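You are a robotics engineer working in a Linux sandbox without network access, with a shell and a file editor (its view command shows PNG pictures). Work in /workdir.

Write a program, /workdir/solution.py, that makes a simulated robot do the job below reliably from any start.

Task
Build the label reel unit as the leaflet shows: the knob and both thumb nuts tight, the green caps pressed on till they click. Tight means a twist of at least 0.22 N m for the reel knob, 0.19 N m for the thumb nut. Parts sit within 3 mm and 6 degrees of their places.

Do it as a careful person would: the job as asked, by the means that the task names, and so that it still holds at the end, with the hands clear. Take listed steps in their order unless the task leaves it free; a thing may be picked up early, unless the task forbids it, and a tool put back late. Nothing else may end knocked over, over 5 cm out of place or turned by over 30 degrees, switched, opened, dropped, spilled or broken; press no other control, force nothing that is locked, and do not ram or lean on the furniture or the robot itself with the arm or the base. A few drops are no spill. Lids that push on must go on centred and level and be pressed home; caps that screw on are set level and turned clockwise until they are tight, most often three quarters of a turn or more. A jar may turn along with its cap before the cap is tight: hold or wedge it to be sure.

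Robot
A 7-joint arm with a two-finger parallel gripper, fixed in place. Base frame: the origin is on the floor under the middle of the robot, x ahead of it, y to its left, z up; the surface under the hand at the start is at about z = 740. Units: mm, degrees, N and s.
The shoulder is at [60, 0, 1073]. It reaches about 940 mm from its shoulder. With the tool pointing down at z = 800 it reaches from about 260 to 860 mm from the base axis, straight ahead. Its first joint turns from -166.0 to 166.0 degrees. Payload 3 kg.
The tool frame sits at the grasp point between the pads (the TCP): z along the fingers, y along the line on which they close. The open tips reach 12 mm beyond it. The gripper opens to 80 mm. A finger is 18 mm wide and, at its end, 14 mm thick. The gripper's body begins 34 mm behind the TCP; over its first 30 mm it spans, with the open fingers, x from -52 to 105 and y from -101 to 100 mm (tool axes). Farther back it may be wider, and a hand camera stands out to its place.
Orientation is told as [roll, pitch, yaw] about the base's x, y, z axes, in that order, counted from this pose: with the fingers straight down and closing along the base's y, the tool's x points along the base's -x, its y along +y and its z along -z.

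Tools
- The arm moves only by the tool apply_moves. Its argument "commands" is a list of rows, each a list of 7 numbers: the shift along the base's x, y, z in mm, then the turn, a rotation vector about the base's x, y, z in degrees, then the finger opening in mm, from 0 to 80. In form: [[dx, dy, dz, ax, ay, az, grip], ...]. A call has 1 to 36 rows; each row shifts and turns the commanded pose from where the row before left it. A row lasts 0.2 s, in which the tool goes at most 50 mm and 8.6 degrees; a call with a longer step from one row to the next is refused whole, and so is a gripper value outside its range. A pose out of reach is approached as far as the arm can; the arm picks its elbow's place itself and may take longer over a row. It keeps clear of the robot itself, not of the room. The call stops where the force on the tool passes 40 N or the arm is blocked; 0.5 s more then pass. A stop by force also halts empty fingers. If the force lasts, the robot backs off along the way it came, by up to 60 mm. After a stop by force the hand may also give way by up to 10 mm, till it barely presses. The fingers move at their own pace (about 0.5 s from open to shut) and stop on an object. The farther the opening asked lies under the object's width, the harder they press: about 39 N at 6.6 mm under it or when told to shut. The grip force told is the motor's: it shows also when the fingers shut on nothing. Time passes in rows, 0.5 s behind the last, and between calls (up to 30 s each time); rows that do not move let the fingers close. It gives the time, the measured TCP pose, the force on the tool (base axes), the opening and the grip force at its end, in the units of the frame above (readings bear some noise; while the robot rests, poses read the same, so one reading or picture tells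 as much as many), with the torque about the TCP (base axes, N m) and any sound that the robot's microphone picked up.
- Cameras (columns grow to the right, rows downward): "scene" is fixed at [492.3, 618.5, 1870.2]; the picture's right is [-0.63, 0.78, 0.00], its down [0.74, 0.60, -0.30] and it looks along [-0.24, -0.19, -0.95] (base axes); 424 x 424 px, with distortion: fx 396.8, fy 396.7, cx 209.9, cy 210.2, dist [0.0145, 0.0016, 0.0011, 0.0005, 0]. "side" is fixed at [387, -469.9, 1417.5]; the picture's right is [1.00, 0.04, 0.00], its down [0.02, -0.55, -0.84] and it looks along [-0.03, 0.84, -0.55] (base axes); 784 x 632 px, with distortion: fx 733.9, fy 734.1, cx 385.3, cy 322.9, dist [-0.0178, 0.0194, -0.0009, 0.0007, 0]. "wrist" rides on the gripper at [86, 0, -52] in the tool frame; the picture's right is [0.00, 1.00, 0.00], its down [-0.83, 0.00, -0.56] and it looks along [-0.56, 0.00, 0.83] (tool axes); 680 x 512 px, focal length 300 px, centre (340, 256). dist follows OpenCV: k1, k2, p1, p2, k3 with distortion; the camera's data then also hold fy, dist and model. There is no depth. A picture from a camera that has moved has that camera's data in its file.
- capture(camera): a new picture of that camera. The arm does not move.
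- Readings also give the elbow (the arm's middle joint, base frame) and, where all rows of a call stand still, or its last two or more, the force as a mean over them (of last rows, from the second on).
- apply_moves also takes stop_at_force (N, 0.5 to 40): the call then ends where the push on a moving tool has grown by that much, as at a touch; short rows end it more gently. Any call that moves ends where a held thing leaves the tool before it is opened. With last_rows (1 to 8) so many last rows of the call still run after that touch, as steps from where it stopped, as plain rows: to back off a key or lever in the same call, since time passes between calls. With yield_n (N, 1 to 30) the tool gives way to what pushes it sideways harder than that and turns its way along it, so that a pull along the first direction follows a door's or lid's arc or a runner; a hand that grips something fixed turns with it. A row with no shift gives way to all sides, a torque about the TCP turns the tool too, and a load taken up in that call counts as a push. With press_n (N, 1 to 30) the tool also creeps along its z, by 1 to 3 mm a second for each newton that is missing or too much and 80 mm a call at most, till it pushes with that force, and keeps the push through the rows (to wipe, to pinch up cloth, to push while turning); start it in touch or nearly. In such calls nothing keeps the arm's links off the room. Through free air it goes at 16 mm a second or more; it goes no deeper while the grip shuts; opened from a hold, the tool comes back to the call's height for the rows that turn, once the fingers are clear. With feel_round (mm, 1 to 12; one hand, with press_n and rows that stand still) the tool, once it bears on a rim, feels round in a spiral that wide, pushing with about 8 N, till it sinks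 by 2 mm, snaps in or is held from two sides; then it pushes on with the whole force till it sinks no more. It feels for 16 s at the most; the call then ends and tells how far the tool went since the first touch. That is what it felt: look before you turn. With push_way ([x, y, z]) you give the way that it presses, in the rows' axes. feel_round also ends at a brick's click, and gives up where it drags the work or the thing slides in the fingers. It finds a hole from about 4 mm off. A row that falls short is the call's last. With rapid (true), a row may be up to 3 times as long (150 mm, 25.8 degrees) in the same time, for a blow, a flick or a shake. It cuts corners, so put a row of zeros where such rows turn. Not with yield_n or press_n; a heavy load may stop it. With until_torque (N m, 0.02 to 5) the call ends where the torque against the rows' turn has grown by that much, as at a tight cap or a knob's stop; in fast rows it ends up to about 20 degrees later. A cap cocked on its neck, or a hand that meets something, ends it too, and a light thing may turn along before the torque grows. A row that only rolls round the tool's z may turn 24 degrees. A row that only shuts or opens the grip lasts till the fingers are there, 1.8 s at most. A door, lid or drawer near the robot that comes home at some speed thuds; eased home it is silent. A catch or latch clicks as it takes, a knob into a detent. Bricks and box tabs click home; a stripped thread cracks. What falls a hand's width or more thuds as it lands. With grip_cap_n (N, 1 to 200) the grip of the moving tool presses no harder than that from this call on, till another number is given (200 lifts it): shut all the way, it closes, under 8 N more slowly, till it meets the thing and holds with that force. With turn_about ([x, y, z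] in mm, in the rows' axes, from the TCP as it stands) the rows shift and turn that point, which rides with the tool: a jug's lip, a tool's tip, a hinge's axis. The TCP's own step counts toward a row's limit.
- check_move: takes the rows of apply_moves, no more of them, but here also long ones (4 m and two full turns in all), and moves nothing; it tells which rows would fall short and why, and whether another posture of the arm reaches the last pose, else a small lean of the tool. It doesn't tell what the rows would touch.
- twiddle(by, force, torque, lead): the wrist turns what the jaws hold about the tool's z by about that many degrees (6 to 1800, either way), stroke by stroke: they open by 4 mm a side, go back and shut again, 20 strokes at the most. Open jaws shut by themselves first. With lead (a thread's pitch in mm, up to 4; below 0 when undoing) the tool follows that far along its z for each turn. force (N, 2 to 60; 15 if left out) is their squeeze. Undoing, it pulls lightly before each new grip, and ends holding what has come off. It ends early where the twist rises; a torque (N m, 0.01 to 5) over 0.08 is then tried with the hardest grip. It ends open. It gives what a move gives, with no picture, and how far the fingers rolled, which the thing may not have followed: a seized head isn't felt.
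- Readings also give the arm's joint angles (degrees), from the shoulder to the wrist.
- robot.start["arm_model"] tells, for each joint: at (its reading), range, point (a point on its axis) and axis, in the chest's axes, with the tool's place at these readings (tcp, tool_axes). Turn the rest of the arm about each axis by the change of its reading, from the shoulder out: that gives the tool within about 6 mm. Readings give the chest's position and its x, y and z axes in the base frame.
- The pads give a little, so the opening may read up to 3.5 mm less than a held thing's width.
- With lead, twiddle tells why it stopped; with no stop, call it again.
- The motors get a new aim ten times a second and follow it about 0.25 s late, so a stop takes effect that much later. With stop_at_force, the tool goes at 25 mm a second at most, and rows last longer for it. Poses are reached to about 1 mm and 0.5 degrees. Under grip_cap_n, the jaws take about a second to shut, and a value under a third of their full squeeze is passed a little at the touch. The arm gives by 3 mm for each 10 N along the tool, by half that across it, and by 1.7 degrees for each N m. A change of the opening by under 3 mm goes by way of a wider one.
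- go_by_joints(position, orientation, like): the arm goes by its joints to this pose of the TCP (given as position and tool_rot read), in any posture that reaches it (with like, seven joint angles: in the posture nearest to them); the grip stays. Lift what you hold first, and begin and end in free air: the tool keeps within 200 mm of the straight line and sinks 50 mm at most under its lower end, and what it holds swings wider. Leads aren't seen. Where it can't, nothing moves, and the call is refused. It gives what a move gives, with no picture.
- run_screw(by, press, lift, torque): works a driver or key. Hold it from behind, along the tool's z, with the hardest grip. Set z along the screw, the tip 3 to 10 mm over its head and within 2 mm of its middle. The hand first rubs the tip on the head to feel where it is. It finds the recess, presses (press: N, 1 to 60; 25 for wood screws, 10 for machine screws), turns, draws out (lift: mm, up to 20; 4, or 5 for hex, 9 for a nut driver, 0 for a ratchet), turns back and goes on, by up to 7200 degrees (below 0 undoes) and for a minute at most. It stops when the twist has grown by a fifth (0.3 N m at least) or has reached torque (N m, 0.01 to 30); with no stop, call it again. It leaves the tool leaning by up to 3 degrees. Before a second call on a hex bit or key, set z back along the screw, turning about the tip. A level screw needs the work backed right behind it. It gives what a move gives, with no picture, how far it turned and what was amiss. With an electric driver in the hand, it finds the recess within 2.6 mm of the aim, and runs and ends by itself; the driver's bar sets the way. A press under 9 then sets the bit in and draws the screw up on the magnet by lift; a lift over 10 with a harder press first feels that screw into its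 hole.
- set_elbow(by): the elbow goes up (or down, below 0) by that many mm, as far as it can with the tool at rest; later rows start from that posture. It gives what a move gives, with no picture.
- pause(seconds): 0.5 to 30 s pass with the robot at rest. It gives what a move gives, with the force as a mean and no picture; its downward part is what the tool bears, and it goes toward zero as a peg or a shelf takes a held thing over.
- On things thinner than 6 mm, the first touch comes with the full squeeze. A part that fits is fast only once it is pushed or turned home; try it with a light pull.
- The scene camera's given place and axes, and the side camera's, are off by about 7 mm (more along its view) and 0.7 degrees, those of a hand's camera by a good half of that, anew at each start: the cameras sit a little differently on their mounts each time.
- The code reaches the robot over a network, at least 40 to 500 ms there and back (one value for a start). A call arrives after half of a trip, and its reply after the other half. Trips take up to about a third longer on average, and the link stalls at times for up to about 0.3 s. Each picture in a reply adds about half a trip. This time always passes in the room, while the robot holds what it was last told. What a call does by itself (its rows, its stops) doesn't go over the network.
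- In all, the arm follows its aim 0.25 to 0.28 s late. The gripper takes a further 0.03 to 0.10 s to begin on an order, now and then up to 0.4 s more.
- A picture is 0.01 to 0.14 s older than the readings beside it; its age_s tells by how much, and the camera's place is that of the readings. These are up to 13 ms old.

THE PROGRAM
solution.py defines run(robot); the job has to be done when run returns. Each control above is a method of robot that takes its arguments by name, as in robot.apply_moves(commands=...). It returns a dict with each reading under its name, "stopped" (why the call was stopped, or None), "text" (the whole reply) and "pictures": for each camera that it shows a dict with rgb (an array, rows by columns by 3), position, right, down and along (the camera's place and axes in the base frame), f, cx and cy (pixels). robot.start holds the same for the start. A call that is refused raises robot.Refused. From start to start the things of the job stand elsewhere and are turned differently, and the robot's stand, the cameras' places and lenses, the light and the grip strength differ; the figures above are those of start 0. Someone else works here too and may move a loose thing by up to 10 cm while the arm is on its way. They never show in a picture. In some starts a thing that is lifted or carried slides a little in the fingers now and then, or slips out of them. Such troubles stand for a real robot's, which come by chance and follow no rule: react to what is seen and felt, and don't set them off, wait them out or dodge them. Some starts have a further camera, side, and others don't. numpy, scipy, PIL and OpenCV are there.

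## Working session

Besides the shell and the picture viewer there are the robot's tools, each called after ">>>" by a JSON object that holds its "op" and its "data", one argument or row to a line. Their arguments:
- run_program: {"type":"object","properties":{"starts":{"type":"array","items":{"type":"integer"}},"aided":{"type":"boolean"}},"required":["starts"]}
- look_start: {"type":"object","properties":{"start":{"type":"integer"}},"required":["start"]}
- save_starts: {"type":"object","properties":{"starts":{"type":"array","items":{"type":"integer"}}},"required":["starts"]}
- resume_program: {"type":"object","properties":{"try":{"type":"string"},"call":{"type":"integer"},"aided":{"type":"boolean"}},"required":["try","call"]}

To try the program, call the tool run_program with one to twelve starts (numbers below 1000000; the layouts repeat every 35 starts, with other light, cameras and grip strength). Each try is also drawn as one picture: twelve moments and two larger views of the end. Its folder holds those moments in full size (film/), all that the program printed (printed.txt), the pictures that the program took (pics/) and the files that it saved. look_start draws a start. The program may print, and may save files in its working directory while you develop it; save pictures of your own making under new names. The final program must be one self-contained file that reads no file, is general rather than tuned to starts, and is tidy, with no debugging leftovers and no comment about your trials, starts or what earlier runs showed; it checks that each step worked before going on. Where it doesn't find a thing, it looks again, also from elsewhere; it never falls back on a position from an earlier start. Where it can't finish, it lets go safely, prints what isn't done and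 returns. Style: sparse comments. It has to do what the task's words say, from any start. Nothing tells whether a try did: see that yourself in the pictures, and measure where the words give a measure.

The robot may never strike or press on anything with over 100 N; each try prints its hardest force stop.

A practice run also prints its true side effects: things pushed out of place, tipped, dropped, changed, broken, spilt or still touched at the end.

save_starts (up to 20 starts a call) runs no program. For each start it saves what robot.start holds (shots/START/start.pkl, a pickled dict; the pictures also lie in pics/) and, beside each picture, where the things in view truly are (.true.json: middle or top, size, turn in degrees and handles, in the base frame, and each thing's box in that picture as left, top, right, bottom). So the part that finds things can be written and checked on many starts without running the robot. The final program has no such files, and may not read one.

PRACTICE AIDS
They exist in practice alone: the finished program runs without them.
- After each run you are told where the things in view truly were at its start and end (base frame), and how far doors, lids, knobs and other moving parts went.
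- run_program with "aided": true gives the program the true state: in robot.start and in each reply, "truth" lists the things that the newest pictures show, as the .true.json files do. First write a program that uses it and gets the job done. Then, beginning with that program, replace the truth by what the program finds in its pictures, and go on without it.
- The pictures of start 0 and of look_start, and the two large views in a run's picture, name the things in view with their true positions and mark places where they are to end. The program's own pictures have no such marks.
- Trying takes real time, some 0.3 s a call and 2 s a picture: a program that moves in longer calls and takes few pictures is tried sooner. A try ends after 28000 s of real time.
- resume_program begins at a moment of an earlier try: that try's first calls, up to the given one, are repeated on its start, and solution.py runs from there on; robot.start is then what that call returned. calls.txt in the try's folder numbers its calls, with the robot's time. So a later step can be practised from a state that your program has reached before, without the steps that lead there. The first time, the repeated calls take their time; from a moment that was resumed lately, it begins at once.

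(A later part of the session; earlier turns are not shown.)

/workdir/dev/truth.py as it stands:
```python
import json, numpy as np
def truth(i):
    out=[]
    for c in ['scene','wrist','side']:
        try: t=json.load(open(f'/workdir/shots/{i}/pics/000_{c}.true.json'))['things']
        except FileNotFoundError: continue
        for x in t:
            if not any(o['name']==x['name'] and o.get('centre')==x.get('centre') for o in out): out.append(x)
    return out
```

View /workdir/dev/l7.png

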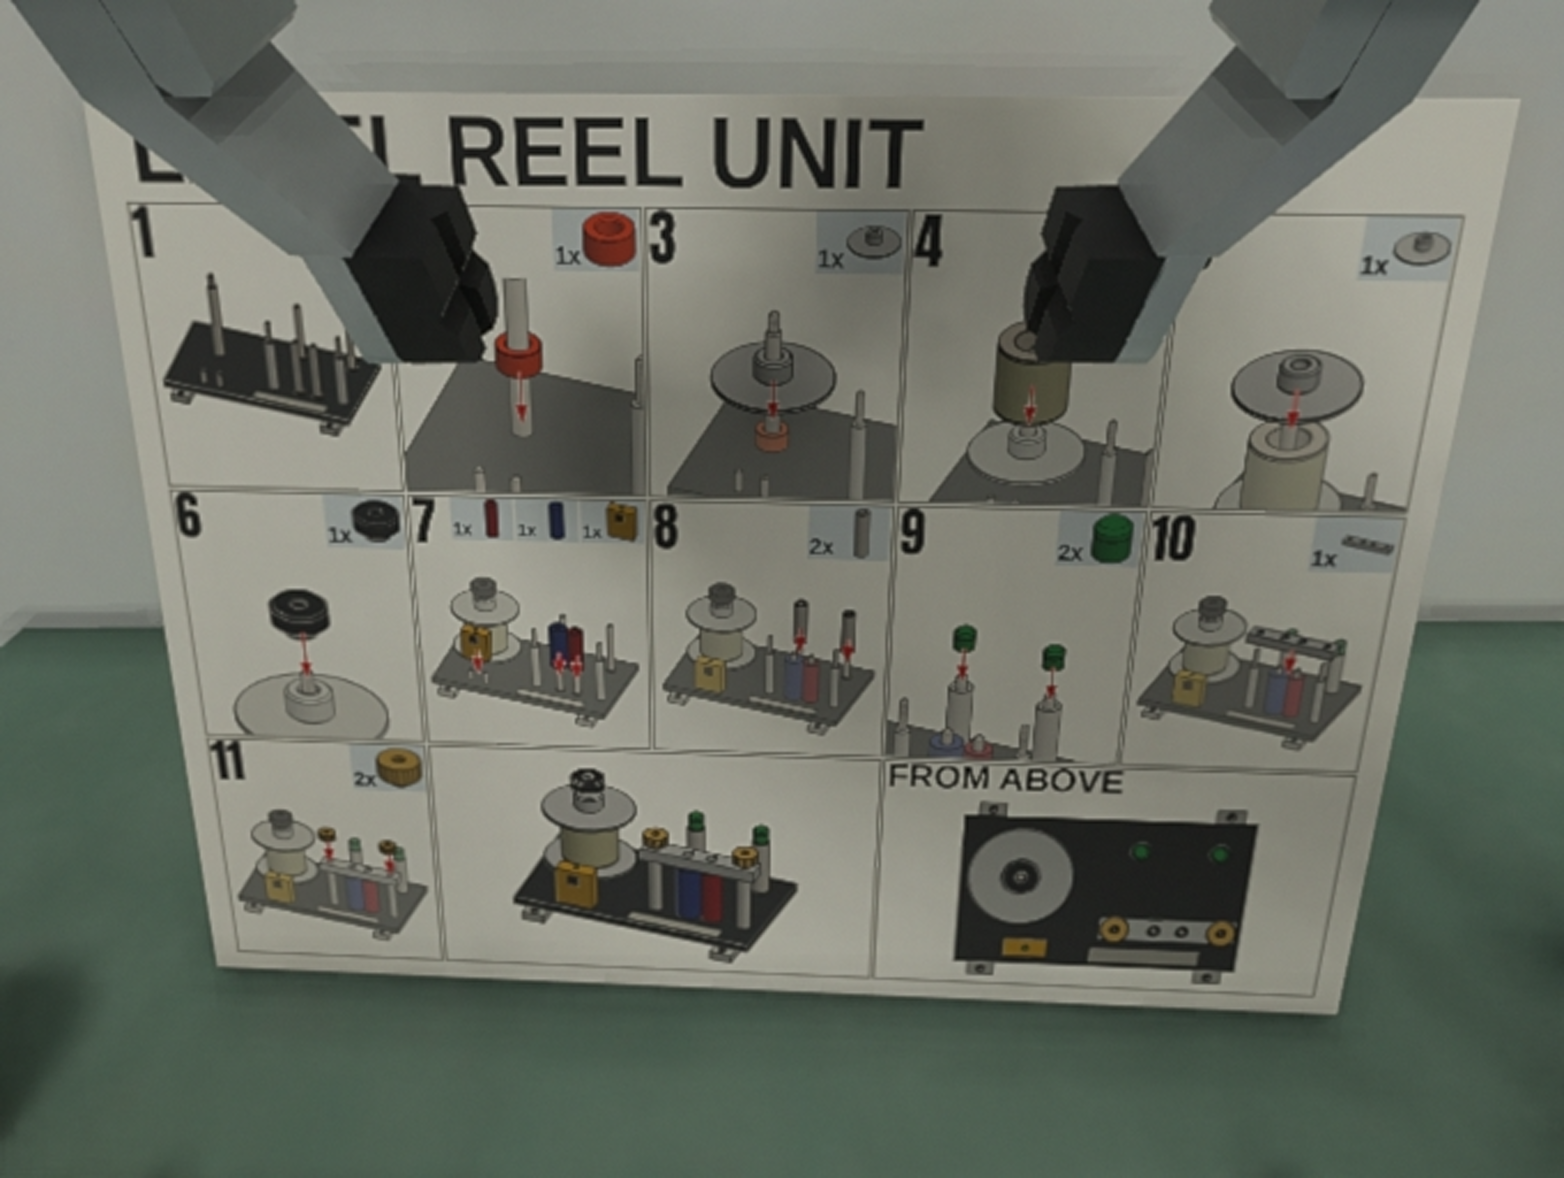

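View /workdir/dev/l19.png

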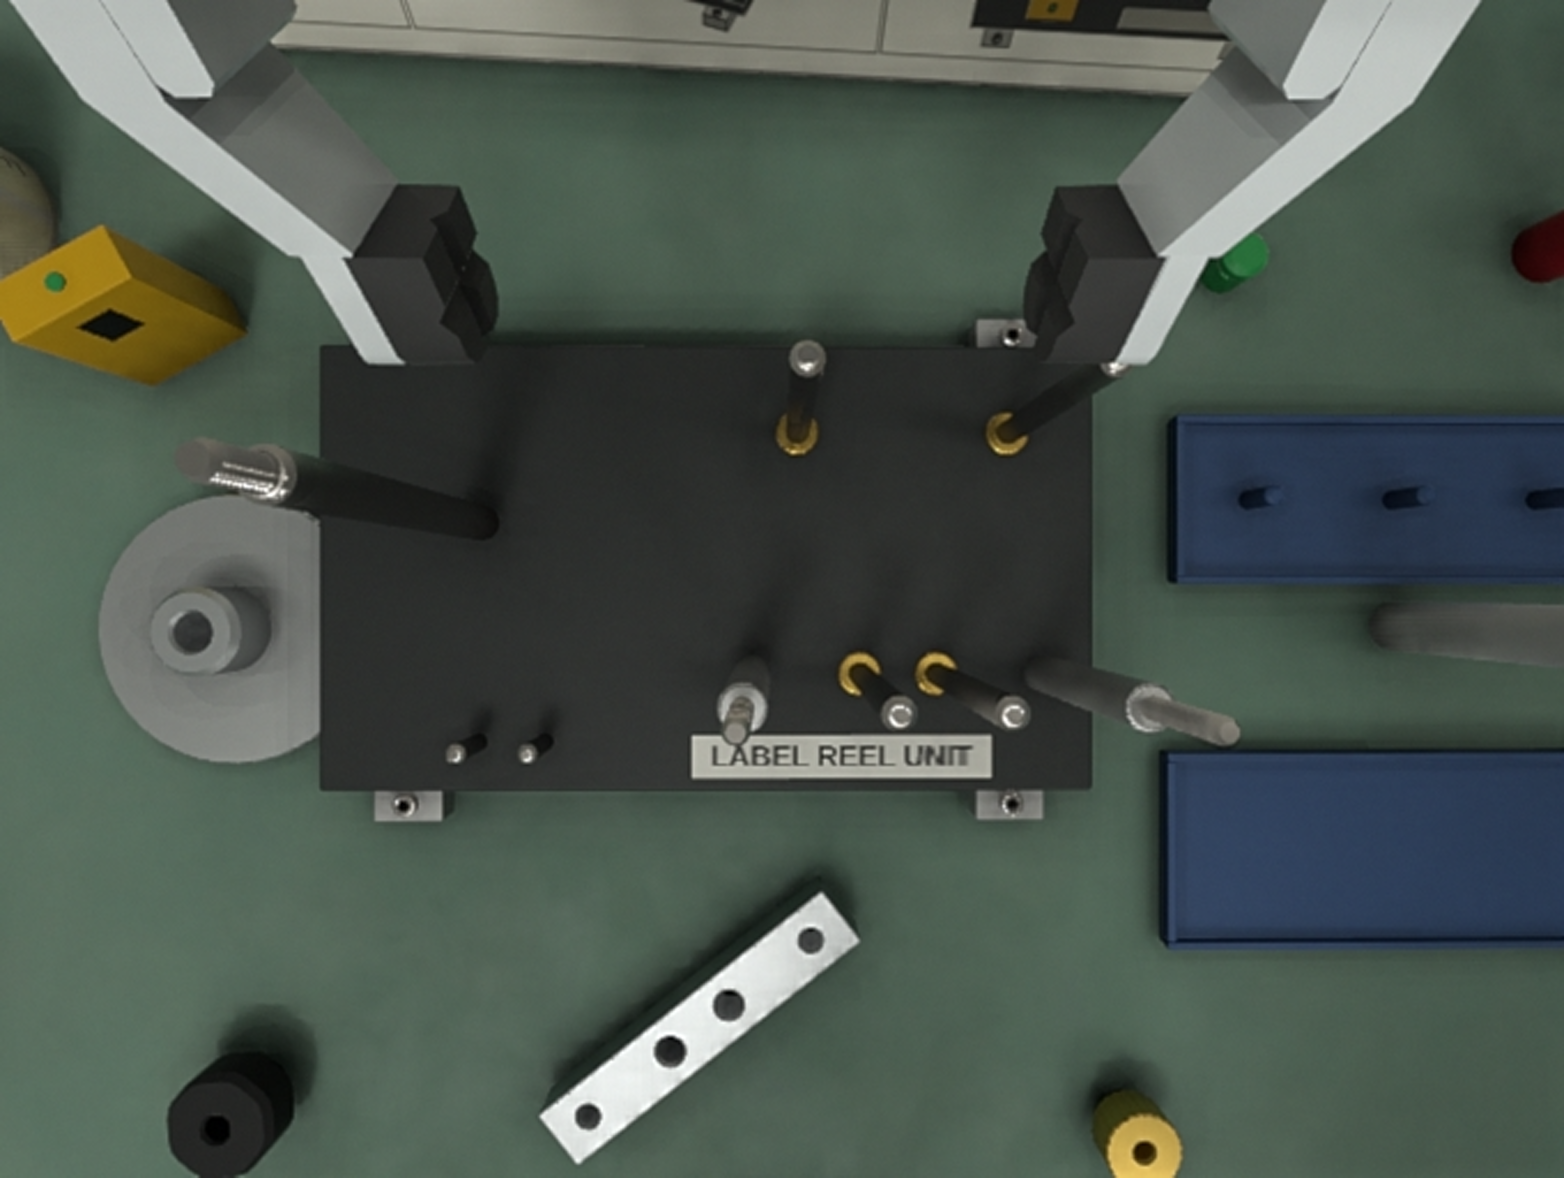

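View /workdir/dev/l21.png

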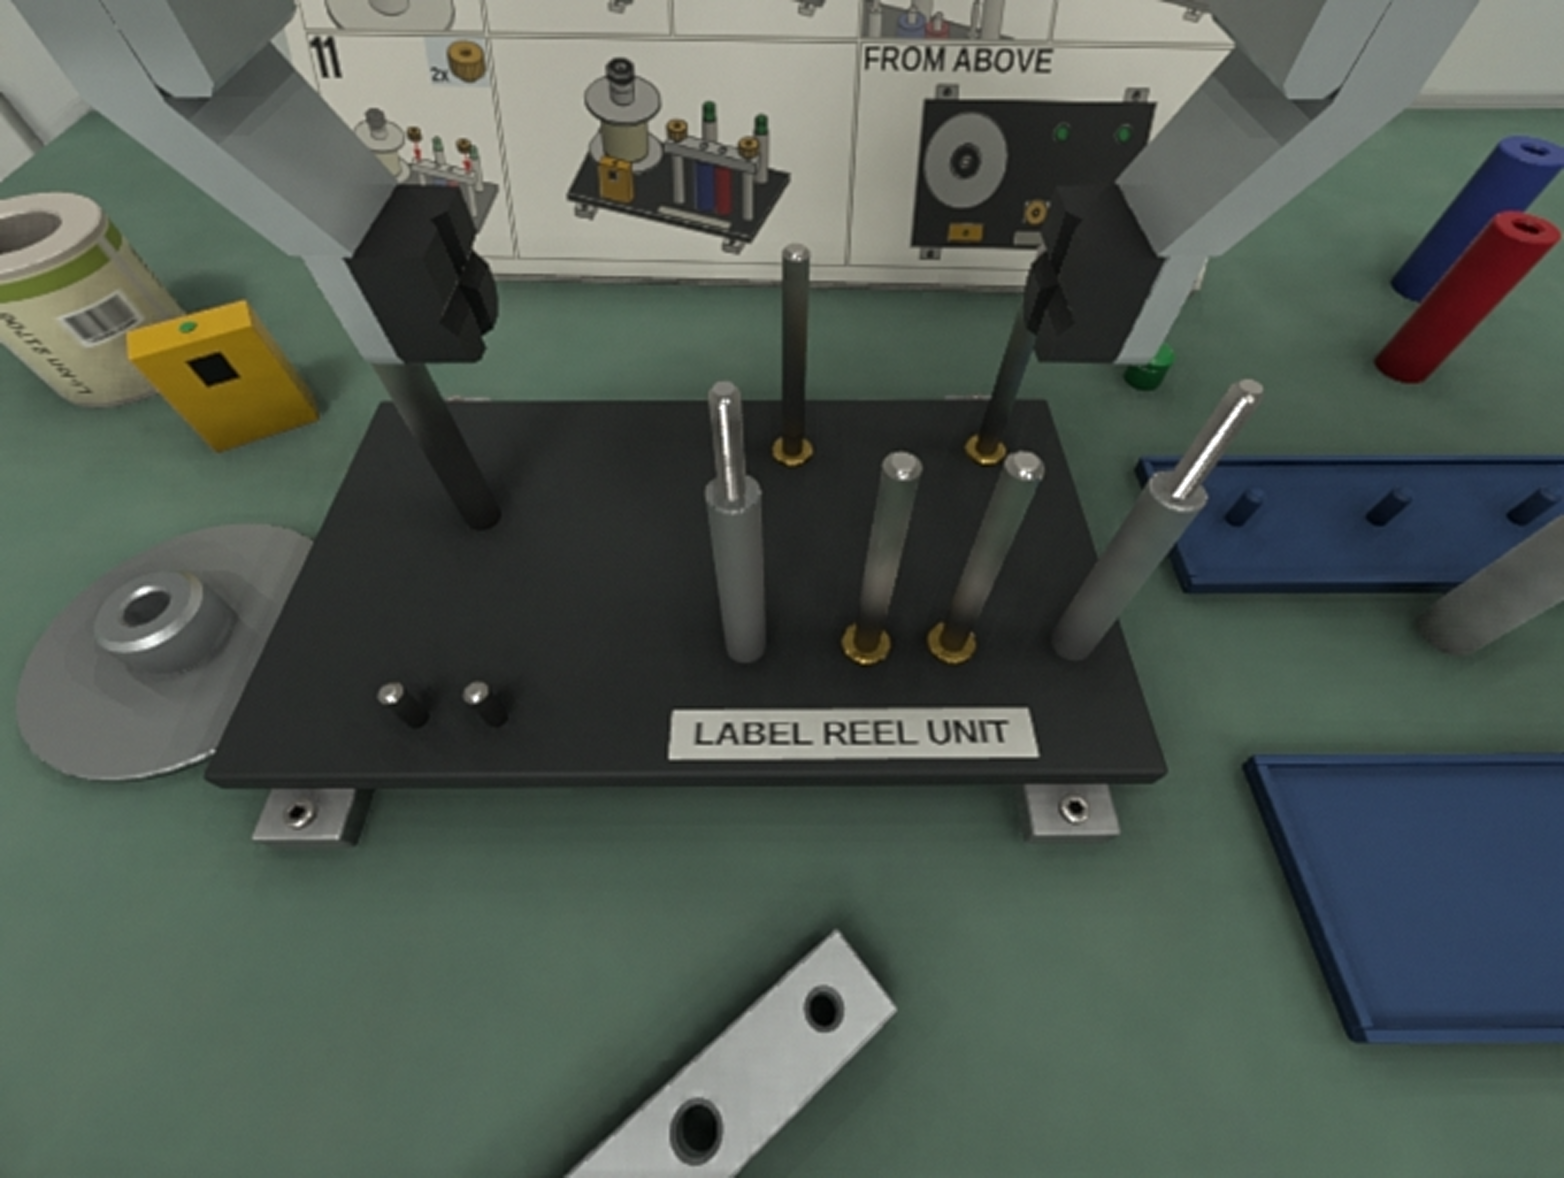

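```bash
cd /workdir
cat > dev/xlib.py <<'E'
import numpy as np, pickle
from scipy.spatial.transform import Rotation as Rot
R0=np.diag([-1.,1,-1]); Z=np.array([0,0,1.])
def Rof(r): return Rot.from_euler('xyz',r['tool_rot'],degrees=True).as_matrix()@R0
def tool(yaw,pitch=0,roll=0): return Rot.from_euler('ZYX',[yaw,pitch,roll],degrees=True).as_matrix()@R0
class X:
    def __init__(s,robot): s.b=robot; s.r=robot.start; s.g=80; s.shots=[]
    def show(s,tag=''):
        r=s.r; print(tag,r['t'],r['position'],r['tool_rot'],'F',r['force'],'M',r['moment'],'w',r['width'],r['finger_force'],r['stopped'])
    def go(s,p,R=None,g=None,step=45,**kw):
        if g is not None: s.g=g
        r=s.r; p0=np.array(r['position']); Ra=Rof(r)
        if R is None: R=Ra
        d=np.array(p)-p0; w=Rot.from_matrix(R@Ra.T).as_rotvec(degrees=True)
        n=int(max(1,np.ceil(np.linalg.norm(d)/step),np.ceil(np.linalg.norm(w)/8)))
        s.r=s.b.apply_moves(commands=[list(d/n)+list(w/n)+[s.g]]*n,**kw)
        s.show()
    def shot(s,cam='wrist',tag=''):
        c=s.b.capture(camera=cam)['pictures'][cam]
        s.shots.append(dict(c,tag=tag,cam=cam,tcp=s.r['position'],rot=s.r['tool_rot'],width=s.r['width']))
    def look(s,at,dist,yaw,pitch,tag='',roll=0):
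        R=tool(yaw,pitch,roll); al=R@np.array([-.562,0,.827]); 
        s.go(np.array(at)-al*dist-R@np.array([86,0,-52.]),R); s.shot(tag=tag)
    def save(s): pickle.dump(s.shots,open('shots.pkl','wb'))
E
cat dev/xlib.py > solution.py; cat >> solution.py <<'E'
def run(robot):
    x=X(robot)
    O=np.array([325,465,770.])
    for yaw,pitch,d in [(45,34,260),(45,0,260),(90,10,260),(135,15,260),(100,34,250),(45,15,330),(0,10,260),(-45,15,260),(-90,10,260),(-45,34,260),(0,0,260)]:
        x.look(O,d,yaw,pitch,'plate')
    u=np.array([1,1,0])/2**.5; v=np.array([-1,1,0])/2**.5
    x.look(O+v*80+Z*70,200,45,-20,'spindle')
    x.look(O-v*80+Z*40-u*40,200,45,-20,'posts')
    x.go([300,400,1000],tool(45))
    for n,p,yaw in [('knob',[68,467,750],80),('sensor',[239,676,763],10),('nut',[278,238,748],20),('cap',[542,209,748],0),('roller',[610,351,772],10)]:
        x.go([x.r['position'][0],x.r['position'][1],1000],tool(yaw))
        x.go([p[0],p[1],1000],tool(yaw))
        x.look(p,190,yaw,-12,n)
    x.go([500,250,1050],tool(0))
    c=robot.start['pictures']['side']
    P=c['position']+c['along']*430+c['down']*90
    z=c['down']; xx=-c['right']; R=np.array([xx,np.cross(z,xx),z]).T
    R=Rot.from_matrix(R).as_matrix()
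    x.go(P,R); x.shot('side','hand')
    x.go(P,R@Rot.from_euler('z',45,degrees=True).as_matrix()); x.shot('side','hand')
    x.go(P,R@Rot.from_euler('z',90,degrees=True).as_matrix()); x.shot('side','hand')
    x.go(P,None,20); x.shot('side','hand'); x.shot('wrist','hand')
    x.go(P,None,0); x.shot('side','hand'); x.shot('wrist','hand')
    x.save()
E
```

```text
(no output)
```

>>> {"op": "run_program", "data": {
  "starts": [0]
}}

```text
start 0: the program ran to its end; ended at 92 s after 60 calls; force stops 0; side effects: none; picture: runs/004_start0/film.png
truly, at the start (base frame, mm): spacer collar middle [70.0, 741.0, 747.0], turned -79.0 degrees; reel flange middle [179.0, 589.0, 751.0], turned 164.0 degrees; reel flange middle [-16.0, 602.0, 751.0], turned 156.0 degrees; small label roll middle [214.0, 757.0, 770.0], turned -132.0 degrees; label sensor middle [239.0, 676.0, 763.0], turned -16.0 degrees; drive roller middle [681.0, 366.0, 772.0], turned 87.0 degrees; pressure roller middle [610.0, 351.0, 772.0], turned 142.0 degrees; guide roller middle [535.0, 69.0, 772.0], turned 48.0 degrees; guide roller middle [475.0, 294.0, 772.0], turned 50.0 degrees; bearing bar middle [200.0, 374.0, 747.0], turned 173.0 degrees; reel knob middle [68.0, 467.0, 750.0], turned -62.0 degrees; thumb nut middle [278.0, 238.0, 748.0], turned -53.0 degrees; thumb nut middle [729.0, 267.0, 748.0], turned -153.0 degrees; shaft cap middle [522.0, 430.0, 748.0], turned 19.0 degrees; shaft cap middle [542.0, 209.0, 748.0], turned -158.0 degrees; small parts tray middle [436.0, 221.0, 744.0], turned -45.0 degrees
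truly, at the end (base frame, mm): spacer collar middle [70.0, 741.0, 747.0], turned -79.0 degrees; reel flange middle [179.0, 589.0, 751.0], turned 164.0 degrees; reel flange middle [-16.0, 602.0, 751.0], turned 156.0 degrees; small label roll middle [214.0, 757.0, 770.0], turned -132.0 degrees; label sensor middle [239.0, 676.0, 763.0], turned -16.0 degrees; drive roller middle [681.0, 366.0, 772.0], turned 87.0 degrees; pressure roller middle [610.0, 351.0, 772.0], turned 142.0 degrees; guide roller middle [535.0, 69.0, 772.0], turned 48.0 degrees; guide roller middle [475.0, 294.0, 772.0], turned 50.0 degrees; bearing bar middle [200.0, 374.0, 747.0], turned 173.0 degrees; reel knob middle [68.0, 467.0, 750.0], turned -62.0 degrees; thumb nut middle [278.0, 238.0, 748.0], turned -53.0 degrees; thumb nut middle [729.0, 267.0, 748.0], turned -153.0 degrees; shaft cap middle [522.0, 430.0, 748.0], turned 19.0 degrees; shaft cap middle [542.0, 209.0, 748.0], turned -158.0 degrees
one
 35.5 [222.8, 477.9, 937.8] [0.1, -19.7, 45.0] F [-0.6, 0.5, -0.6] M [-0.03, 0.0, -0.02] w 80.2 0.1 None
 37.9 [308.6, 337.6, 905.9] [0.2, -20.2, 45.0] F [-0.5, -0.5, 0.6] M [-0.01, -0.02, 0.0] w 80.2 0.0 None
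 40.5 [302.1, 398.2, 1001.4] [-0.2, 0.2, 44.8] F [0.5, 0.0, 0.6] M [0.0, 0.03, -0.04] w 80.2 0.0 None
 42.4 [300.5, 397.7, 998.7] [-0.1, 0.0, 80.5] F [-0.8, 0.4, 0.6] M [-0.01, 0.0, -0.02] w 80.2 0.1 None
 44.6 [68.2, 468.6, 1000.3] [-0.1, -0.3, 79.4] F [0.6, -0.2, 0.1] M [-0.02, 0.06, -0.02] w 80.2 0.0 None
 46.5 [59.5, 425.2, 849.2] [0.2, -11.6, 80.4] F [0.4, 0.7, 0.8] M [-0.03, 0.01, 0.01] w 80.2 0.0 None
 50.0 [60.3, 423.4, 1001.1] [-0.1, 0.0, 9.4] F [0.7, 0.9, 0.7] M [-0.01, 0.0, 0.05] w 80.2 0.1 None
 52.4 [238.7, 677.7, 999.1] [-0.3, 0.0, 10.4] F [0.4, -0.3, 0.5] M [0.0, -0.01, 0.01] w 80.2 0.1 None
 54.2 [197.4, 667.4, 861.8] [0.2, -12.3, 9.9] F [-0.1, -0.4, 0.4] M [-0.01, 0.05, 0.01] w 80.2 0.0 None
 56.6 [197.3, 667.0, 999.0] [0.0, 0.2, 20.1] F [-0.2, -0.6, -1.0] M [-0.02, -0.01, 0.03] w 80.2 0.1 None
 59.7 [276.9, 235.6, 1002.4] [0.2, 0.0, 20.2] F [0.6, 0.2, 0.7] M [0.02, -0.03, -0.03] w 80.2 0.1 None
 61.3 [251.7, 228.6, 895.2] [-0.2, -8.2, 19.9] F [-0.8, 0.2, -0.4] M [-0.01, 0.0, -0.03] w 80.2 0.1 None
 63.6 [250.6, 228.3, 999.4] [0.2, 0.0, 0.0] F [-0.4, 0.7, -0.1] M [-0.03, -0.03, -0.01] w 80.2 0.0 None
 65.9 [543.1, 207.2, 1000.2] [0.0, 0.3, 0.2] F [-0.1, -0.4, -0.6] M [-0.04, -0.02, 0.0] w 80.2 0.1 None
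 67.7 [498.4, 212.8, 846.0] [0.1, -12.1, -0.4] F [-0.1, 1.2, 0.9] M [-0.02, 0.01, 0.0] w 80.2 0.0 None
 70.1 [499.5, 210.2, 998.4] [0.2, -0.4, 10.3] F [0.8, 0.6, -0.6] M [0.02, -0.01, 0.01] w 80.2 0.0 None
 72.0 [609.9, 351.8, 1001.9] [-0.2, 0.4, 10.2] F [0.1, 0.7, 0.5] M [0.0, 0.0, 0.01] w 80.2 0.0 None
 74.0 [567.9, 345.0, 870.1] [0.0, -12.2, 9.6] F [-0.3, 0.4, 0.2] M [0.01, 0.0, -0.01] w 80.2 0.0 None
 76.7 [500.6, 247.8, 1049.5] [0.2, 0.0, 0.1] F [0.0, -0.7, -0.5] M [0.06, -0.01, 0.03] w 80.2 0.0 None
 79.7 [375.8, -155.5, 1107.7] [-32.9, 0.1, 2.4] F [0.2, 1.9, 0.4] M [-0.02, 0.0, -0.04] w 80.2 0.0 None
 82.5 [373.6, -160.1, 1106.7] [-25.0, -22.7, -37.9] F [0.6, -0.5, 1.1] M [0.04, 0.02, -0.03] w 80.2 0.1 None
 85.4 [374.5, -159.8, 1107.2] [-0.1, -33.4, -87.7] F [0.9, -0.3, 0.5] M [-0.06, 0.01, -0.01] w 80.2 0.1 None
 87.6 [374.4, -159.6, 1107.3] [-0.2, -33.4, -87.4] F [-0.3, 0.8, -0.3] M [0.01, 0.02, 0.02] w 20.3 0.1 None
 90.5 [374.4, -159.7, 1107.3] [-0.2, -33.4, -87.4] F [0.5, 0.4, 0.2] M [0.02, 0.01, 0.01] w 0.1 28.1 None
```

```bash
cd /workdir; ls runs/004_start0; head -14 runs/004_start0/printed.txt; cat > dev/viz.py <<'E'
import cv2, numpy as np, pickle
from scipy.spatial.transform import Rotation as Rot
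R0=np.diag([-1.,1,-1])
def proj(c,P):
    P=np.atleast_2d(P)-c['position']; z=P@c['along']; x=P@c['right']/z; y=P@c['down']/z
    if 'dist' in c:
        k1,k2,p1,p2,k3=c['dist']; r=x*x+y*y; g=1+k1*r+k2*r*r
        x,y=x*g+2*p1*x*y+p2*(r+2*x*x), y*g+p1*(r+2*y*y)+2*p2*x*y
    return np.stack([c['cx']+c['f']*x,c['cy']+c.get('fy',c['f'])*y],-1)
def Rs(s): return Rot.from_euler('xyz',s['rot'],degrees=True).as_matrix()@R0
def tile(ims,n):
    h=max(i.shape[0] for i in ims); w=max(i.shape[1] for i in ims)
    ims=[cv2.copyMakeBorder(i,0,h-i.shape[0],0,w-i.shape[1],0) for i in ims]
    while len(ims)%n: ims.append(ims[0]*0)
    return np.vstack([np.hstack(ims[k:k+n]) for k in range(0,len(ims),n)])
E
python3 -c "
import sys; sys.path.insert(0,'dev')
from viz import *
S=pickle.load(open('runs/004_start0/shots.pkl','rb'))
ims=[]
for k,s in enumerate([s for s in S if s['cam']=='side']):
    if k in (1,3): continue
    im=cv2.resize(s['rgb'][...,::-1],None,fx=2,fy=2,interpolation=cv2.INTER_CUBIC)
    R=Rs(s); p=np.array(s['tcp']); ax=0 if k==0 else 1
    for a in range(-120,121,20):
        for z in range(-200,21,20):
            q=np.zeros(3); q[ax]=a; q[2]=z
            u=proj(s,p+R@q)[0]*2+.5
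            cv2.circle(im,tuple(np.round(u).astype(int)),2,(0,0,255) if (a==0 or z==0) else (0,255,255),-1)
    u=proj(s,p)[0]*2
    ims.append(im[int(u[1])-780:int(u[1])+100,max(0,int(u[0])-430):int(u[0])+430])
cv2.imwrite('dev/t.png',tile(ims[:2],2))
cv2.imwrite('dev/t2.png',tile([cv2.resize(s['rgb'][::-1,::-1,::-1][20:220,190:490],None,fx=2.5,fy=2.5,interpolation=cv2.INTER_CUBIC) for s in S if s['cam']=='wrist' and s['tag']=='hand']+[ims[2][-500:]],2))
"
```

```text
calls.txt
film
film.png
pics
printed.txt
shots.pkl
solution.py
 2.4 [353.9, 494.3, 940.0] [-0.1, 33.9, 45.1] F [-0.7, 0.6, -0.3] M [0.02, 0.0, -0.03] w 80.2 0.1 None
 5.1 [282.8, 422.2, 931.6] [0.3, 0.0, 44.8] F [0.4, -0.1, 0.6] M [0.01, 0.0, -0.05] w 80.2 0.1 None
 7.9 [323.7, 433.9, 940.8] [0.0, 10.2, 90.1] F [0.3, 0.1, 0.4] M [-0.01, 0.01, 0.0] w 80.2 0.1 None
 10.9 [336.9, 454.5, 943.5] [-0.2, 14.9, 134.9] F [0.4, -0.1, -1.1] M [-0.01, 0.01, 0.01] w 80.2 0.1 None
 13.5 [317.9, 504.6, 931.0] [0.1, 33.9, 100.1] F [0.1, -0.8, -0.4] M [0.0, 0.01, 0.01] w 80.2 0.0 None
 16.8 [298.3, 438.8, 1006.7] [0.0, 15.2, 44.6] F [0.2, -0.5, -0.7] M [0.03, 0.01, 0.01] w 80.2 0.0 None
 19.6 [293.9, 465.1, 942.8] [0.1, 9.9, 0.3] F [0.8, 0.4, 0.9] M [0.03, 0.0, 0.02] w 80.2 0.1 None
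 22.6 [313.1, 475.6, 942.2] [-0.2, 14.9, -44.9] F [0.3, 0.6, -0.3] M [0.0, 0.02, 0.03] w 80.2 0.0 None
 26.0 [325.7, 496.3, 941.2] [-0.2, 10.2, -90.2] F [-0.4, -0.1, 0.5] M [-0.02, 0.0, 0.0] w 80.2 0.1 None
 29.1 [352.6, 436.3, 938.2] [0.5, 33.8, -44.6] F [-0.2, -0.3, 0.8] M [0.0, 0.0, 0.01] w 80.2 0.0 None
 32.1 [266.1, 463.8, 933.9] [0.0, -0.1, -0.1] F [-0.2, -0.3, -0.2] M [0.01, 0.02, 0.0] w 80.2 0.2 None
 35.5 [222.8, 477.9, 937.8] [0.1, -19.7, 45.0] F [-0.6, 0.5, -0.6] M [-0.03, 0.0, -0.02] w 80.2 0.1 None
 37.9 [308.6, 337.6, 905.9] [0.2, -20.2, 45.0] F [-0.5, -0.5, 0.6] M [-0.01, -0.02, 0.0] w 80.2 0.0 None
 40.5 [302.1, 398.2, 1001.4] [-0.2, 0.2, 44.8] F [0.5, 0.0, 0.6] M [0.0, 0.03, -0.04] w 80.2 0.0 None
```

View /workdir/dev/t.png

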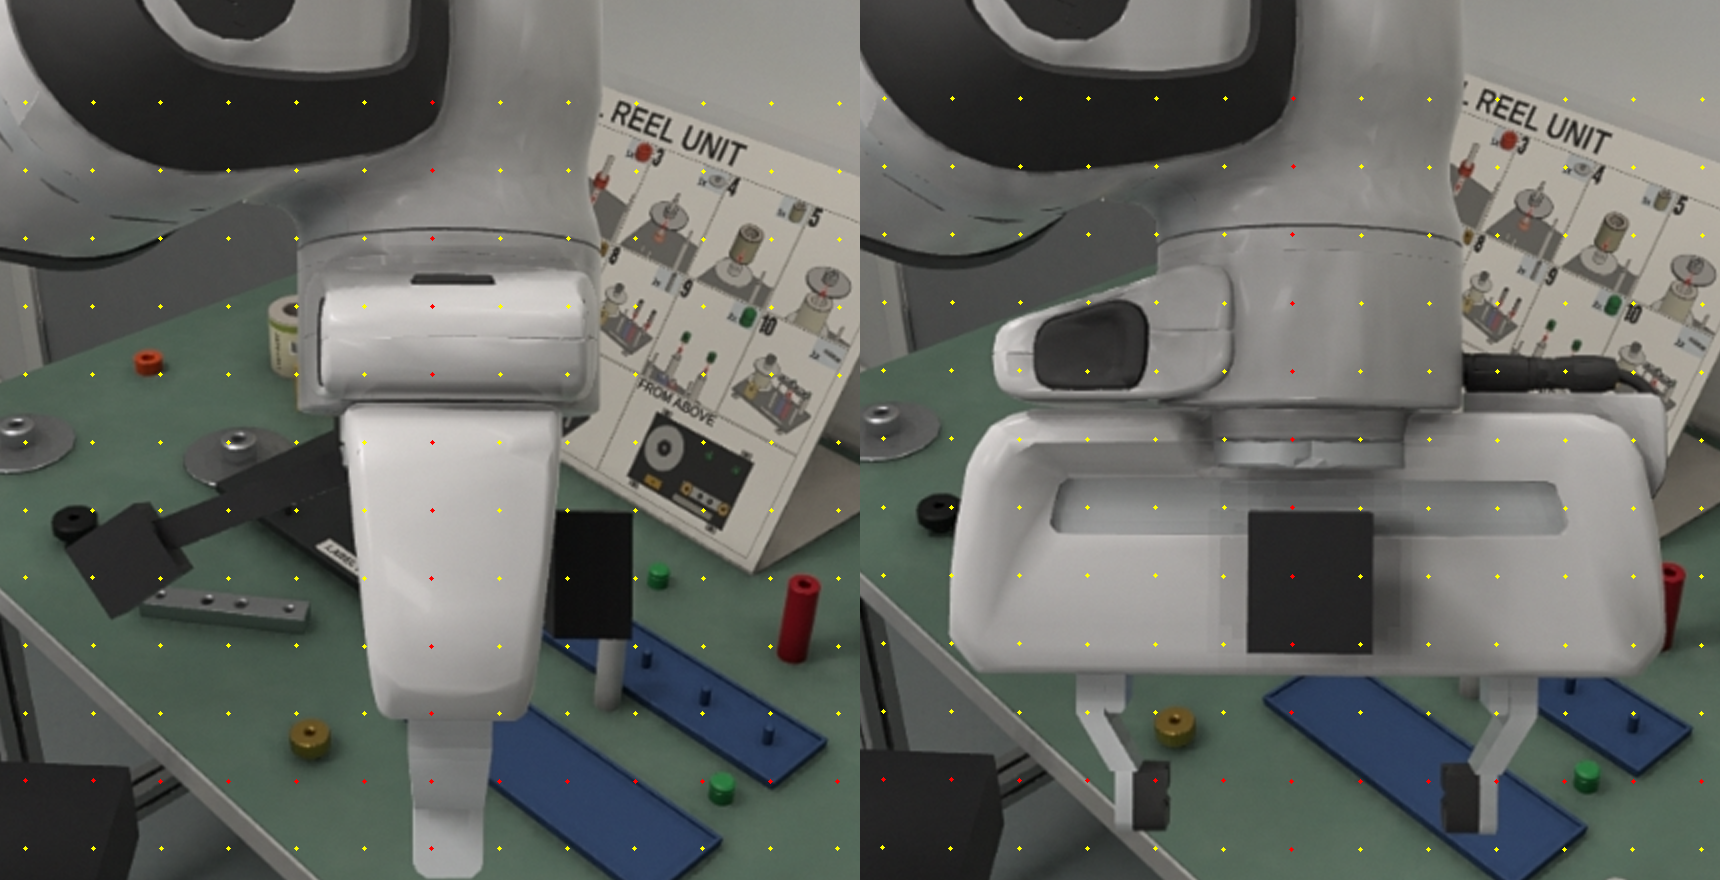

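View /workdir/dev/t2.png

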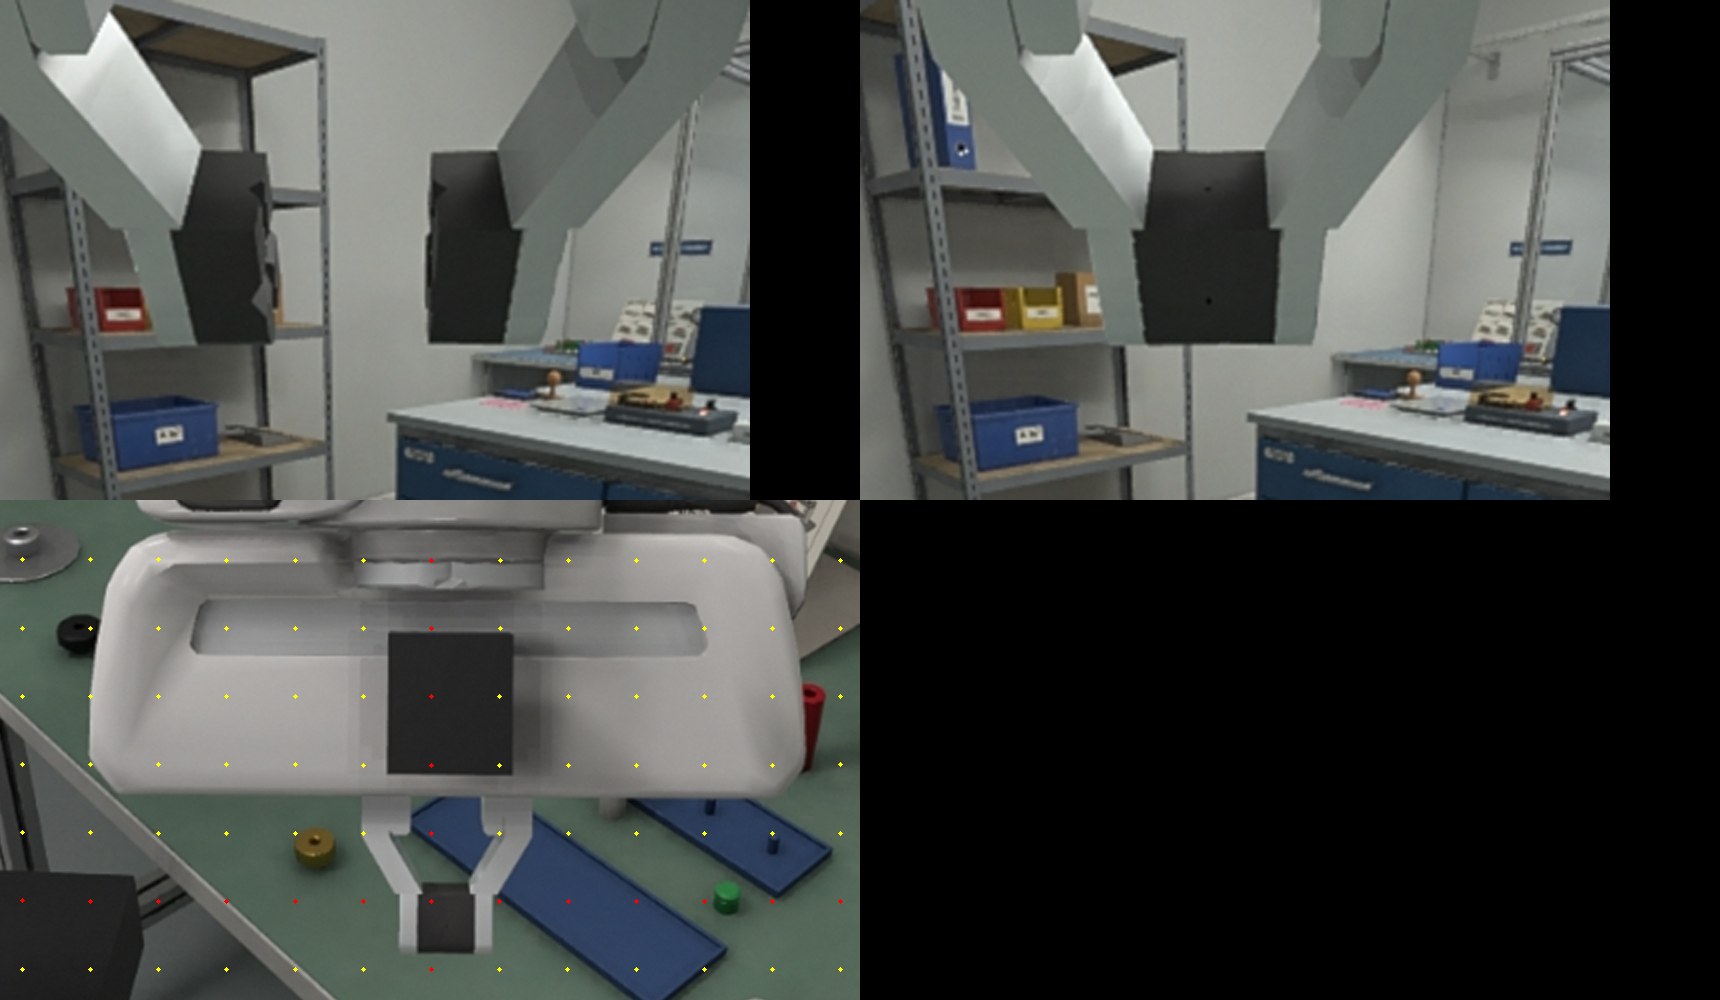

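```bash
cd /workdir
cat > dev/tri.py <<'E'
import json,numpy as np
def cam(n):
    c=json.load(open(f'/workdir/runs/003_start0/pics/{n:03d}_wrist.json')); return {k:np.array(v) for k,v in c.items()}
def ray(c,p):
    u=680-(p[0]+.5)/2.3; v=512-(p[1]+.5)/2.3
    d=c['along']+c['right']*(u-340)/c['f']+c['down']*(v-256)/c['f']; return c['position'],d/np.linalg.norm(d)
A=dict(bl=((320,345),(380,402)),br=((1092,347),(1047,401)),fl=((321,789),(205,776)),fr=((1091,787),(1167,771)),
l1=((692,736),(672,711)),l2=((991,736),(1031,708)),l3=((991,777),(1038,755)),l4=((692,778),(669,759)),
wg1=((797,434),(792,450)),wg2=((1006,434),(986,449)),w1=((859,674),(866,643)),w2=((936,673),(952,641)),
g1=((807,357),(795,252)),r1=((899,714),(901,463)),r2=((1013,714),(1024,463)),s1=((735,733),(725,390)),s2=((1226,731),(1247,388)),p1=((742,705),(733,494)),p2=((1146,708),(1178,490)),
pin1=((455,754),(391,693)),pin2=((527,754),(477,693)),spb=((481,521),(481,513)),c1=((404,805),(299,813)),c2=((1012,803),(1074,809)))
P={}
for k,(a,b) in A.items():
    M=np.zeros((3,3)); y=np.zeros(3)
    for o,d in (ray(cam(19),a),ray(cam(21),b)):
        N=np.eye(3)-np.outer(d,d); M+=N; y+=N@o
    P[k]=np.linalg.solve(M,y)
O=(P['bl']+P['br']+P['fl']+P['fr'])/4; e=P['br']+P['fr']-P['bl']-P['fl']; a=np.arctan2(e[1],e[0]); print(O,np.degrees(a))
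R=np.array([[np.cos(a),np.sin(a),0],[-np.sin(a),np.cos(a),0],[0,0,1]])
for k,p in P.items(): print(k,np.round(R@(p-O),1))
E
python3 dev/tri.py; python3 -c "
import sys; sys.path.insert(0,'dev')
from viz import *
S=pickle.load(open('runs/004_start0/shots.pkl','rb'))
ims=[cv2.resize(s['rgb'][::-1,::-1,::-1][156:356,240:440],None,fx=2.8,fy=2.8,interpolation=cv2.INTER_CUBIC) for s in S if s['tag'] in ('knob','sensor','nut','cap','roller','spindle')]
cv2.imwrite('dev/t.png',tile(ims,3))
"
```

```text
[313.74029829 488.67441366 759.4366876 ] -44.790625953371396
bl [-129.5   74.     0.7]
br [129.6  74.   -0.3]
fl [-129.3  -74.    -0. ]
fr [129.1 -74.   -0.3]
l1 [ -5.3 -56.3   0.8]
l2 [ 95.1 -56.4   1.8]
l3 [ 94.7 -70.    1.5]
l4 [ -5.1 -70.3   0.7]
wg1 [29.9 43.7  3.9]
wg2 [99.4 43.8  3.8]
w1 [ 50.6 -35.5   2.5]
w2 [ 76.1 -35.2   2.9]
g1 [30.  44.1 77.6]
r1 [ 50.5 -35.3  77.5]
r2 [ 76.1 -35.4  77.4]
s1 [ 15.3 -35.4  96.9]
s2 [111.5 -35.4  96.6]
p1 [ 15.1 -34.8  67.8]
p2 [111.1 -35.7  69.1]
pin1 [-76.3 -58.2  17.4]
pin2 [-54.  -58.3  17.3]
spb [-74.9  15.1   3.3]
c1 [-105.7  -81.8   -7.8]
c2 [105.1 -81.7  -8.3]
```

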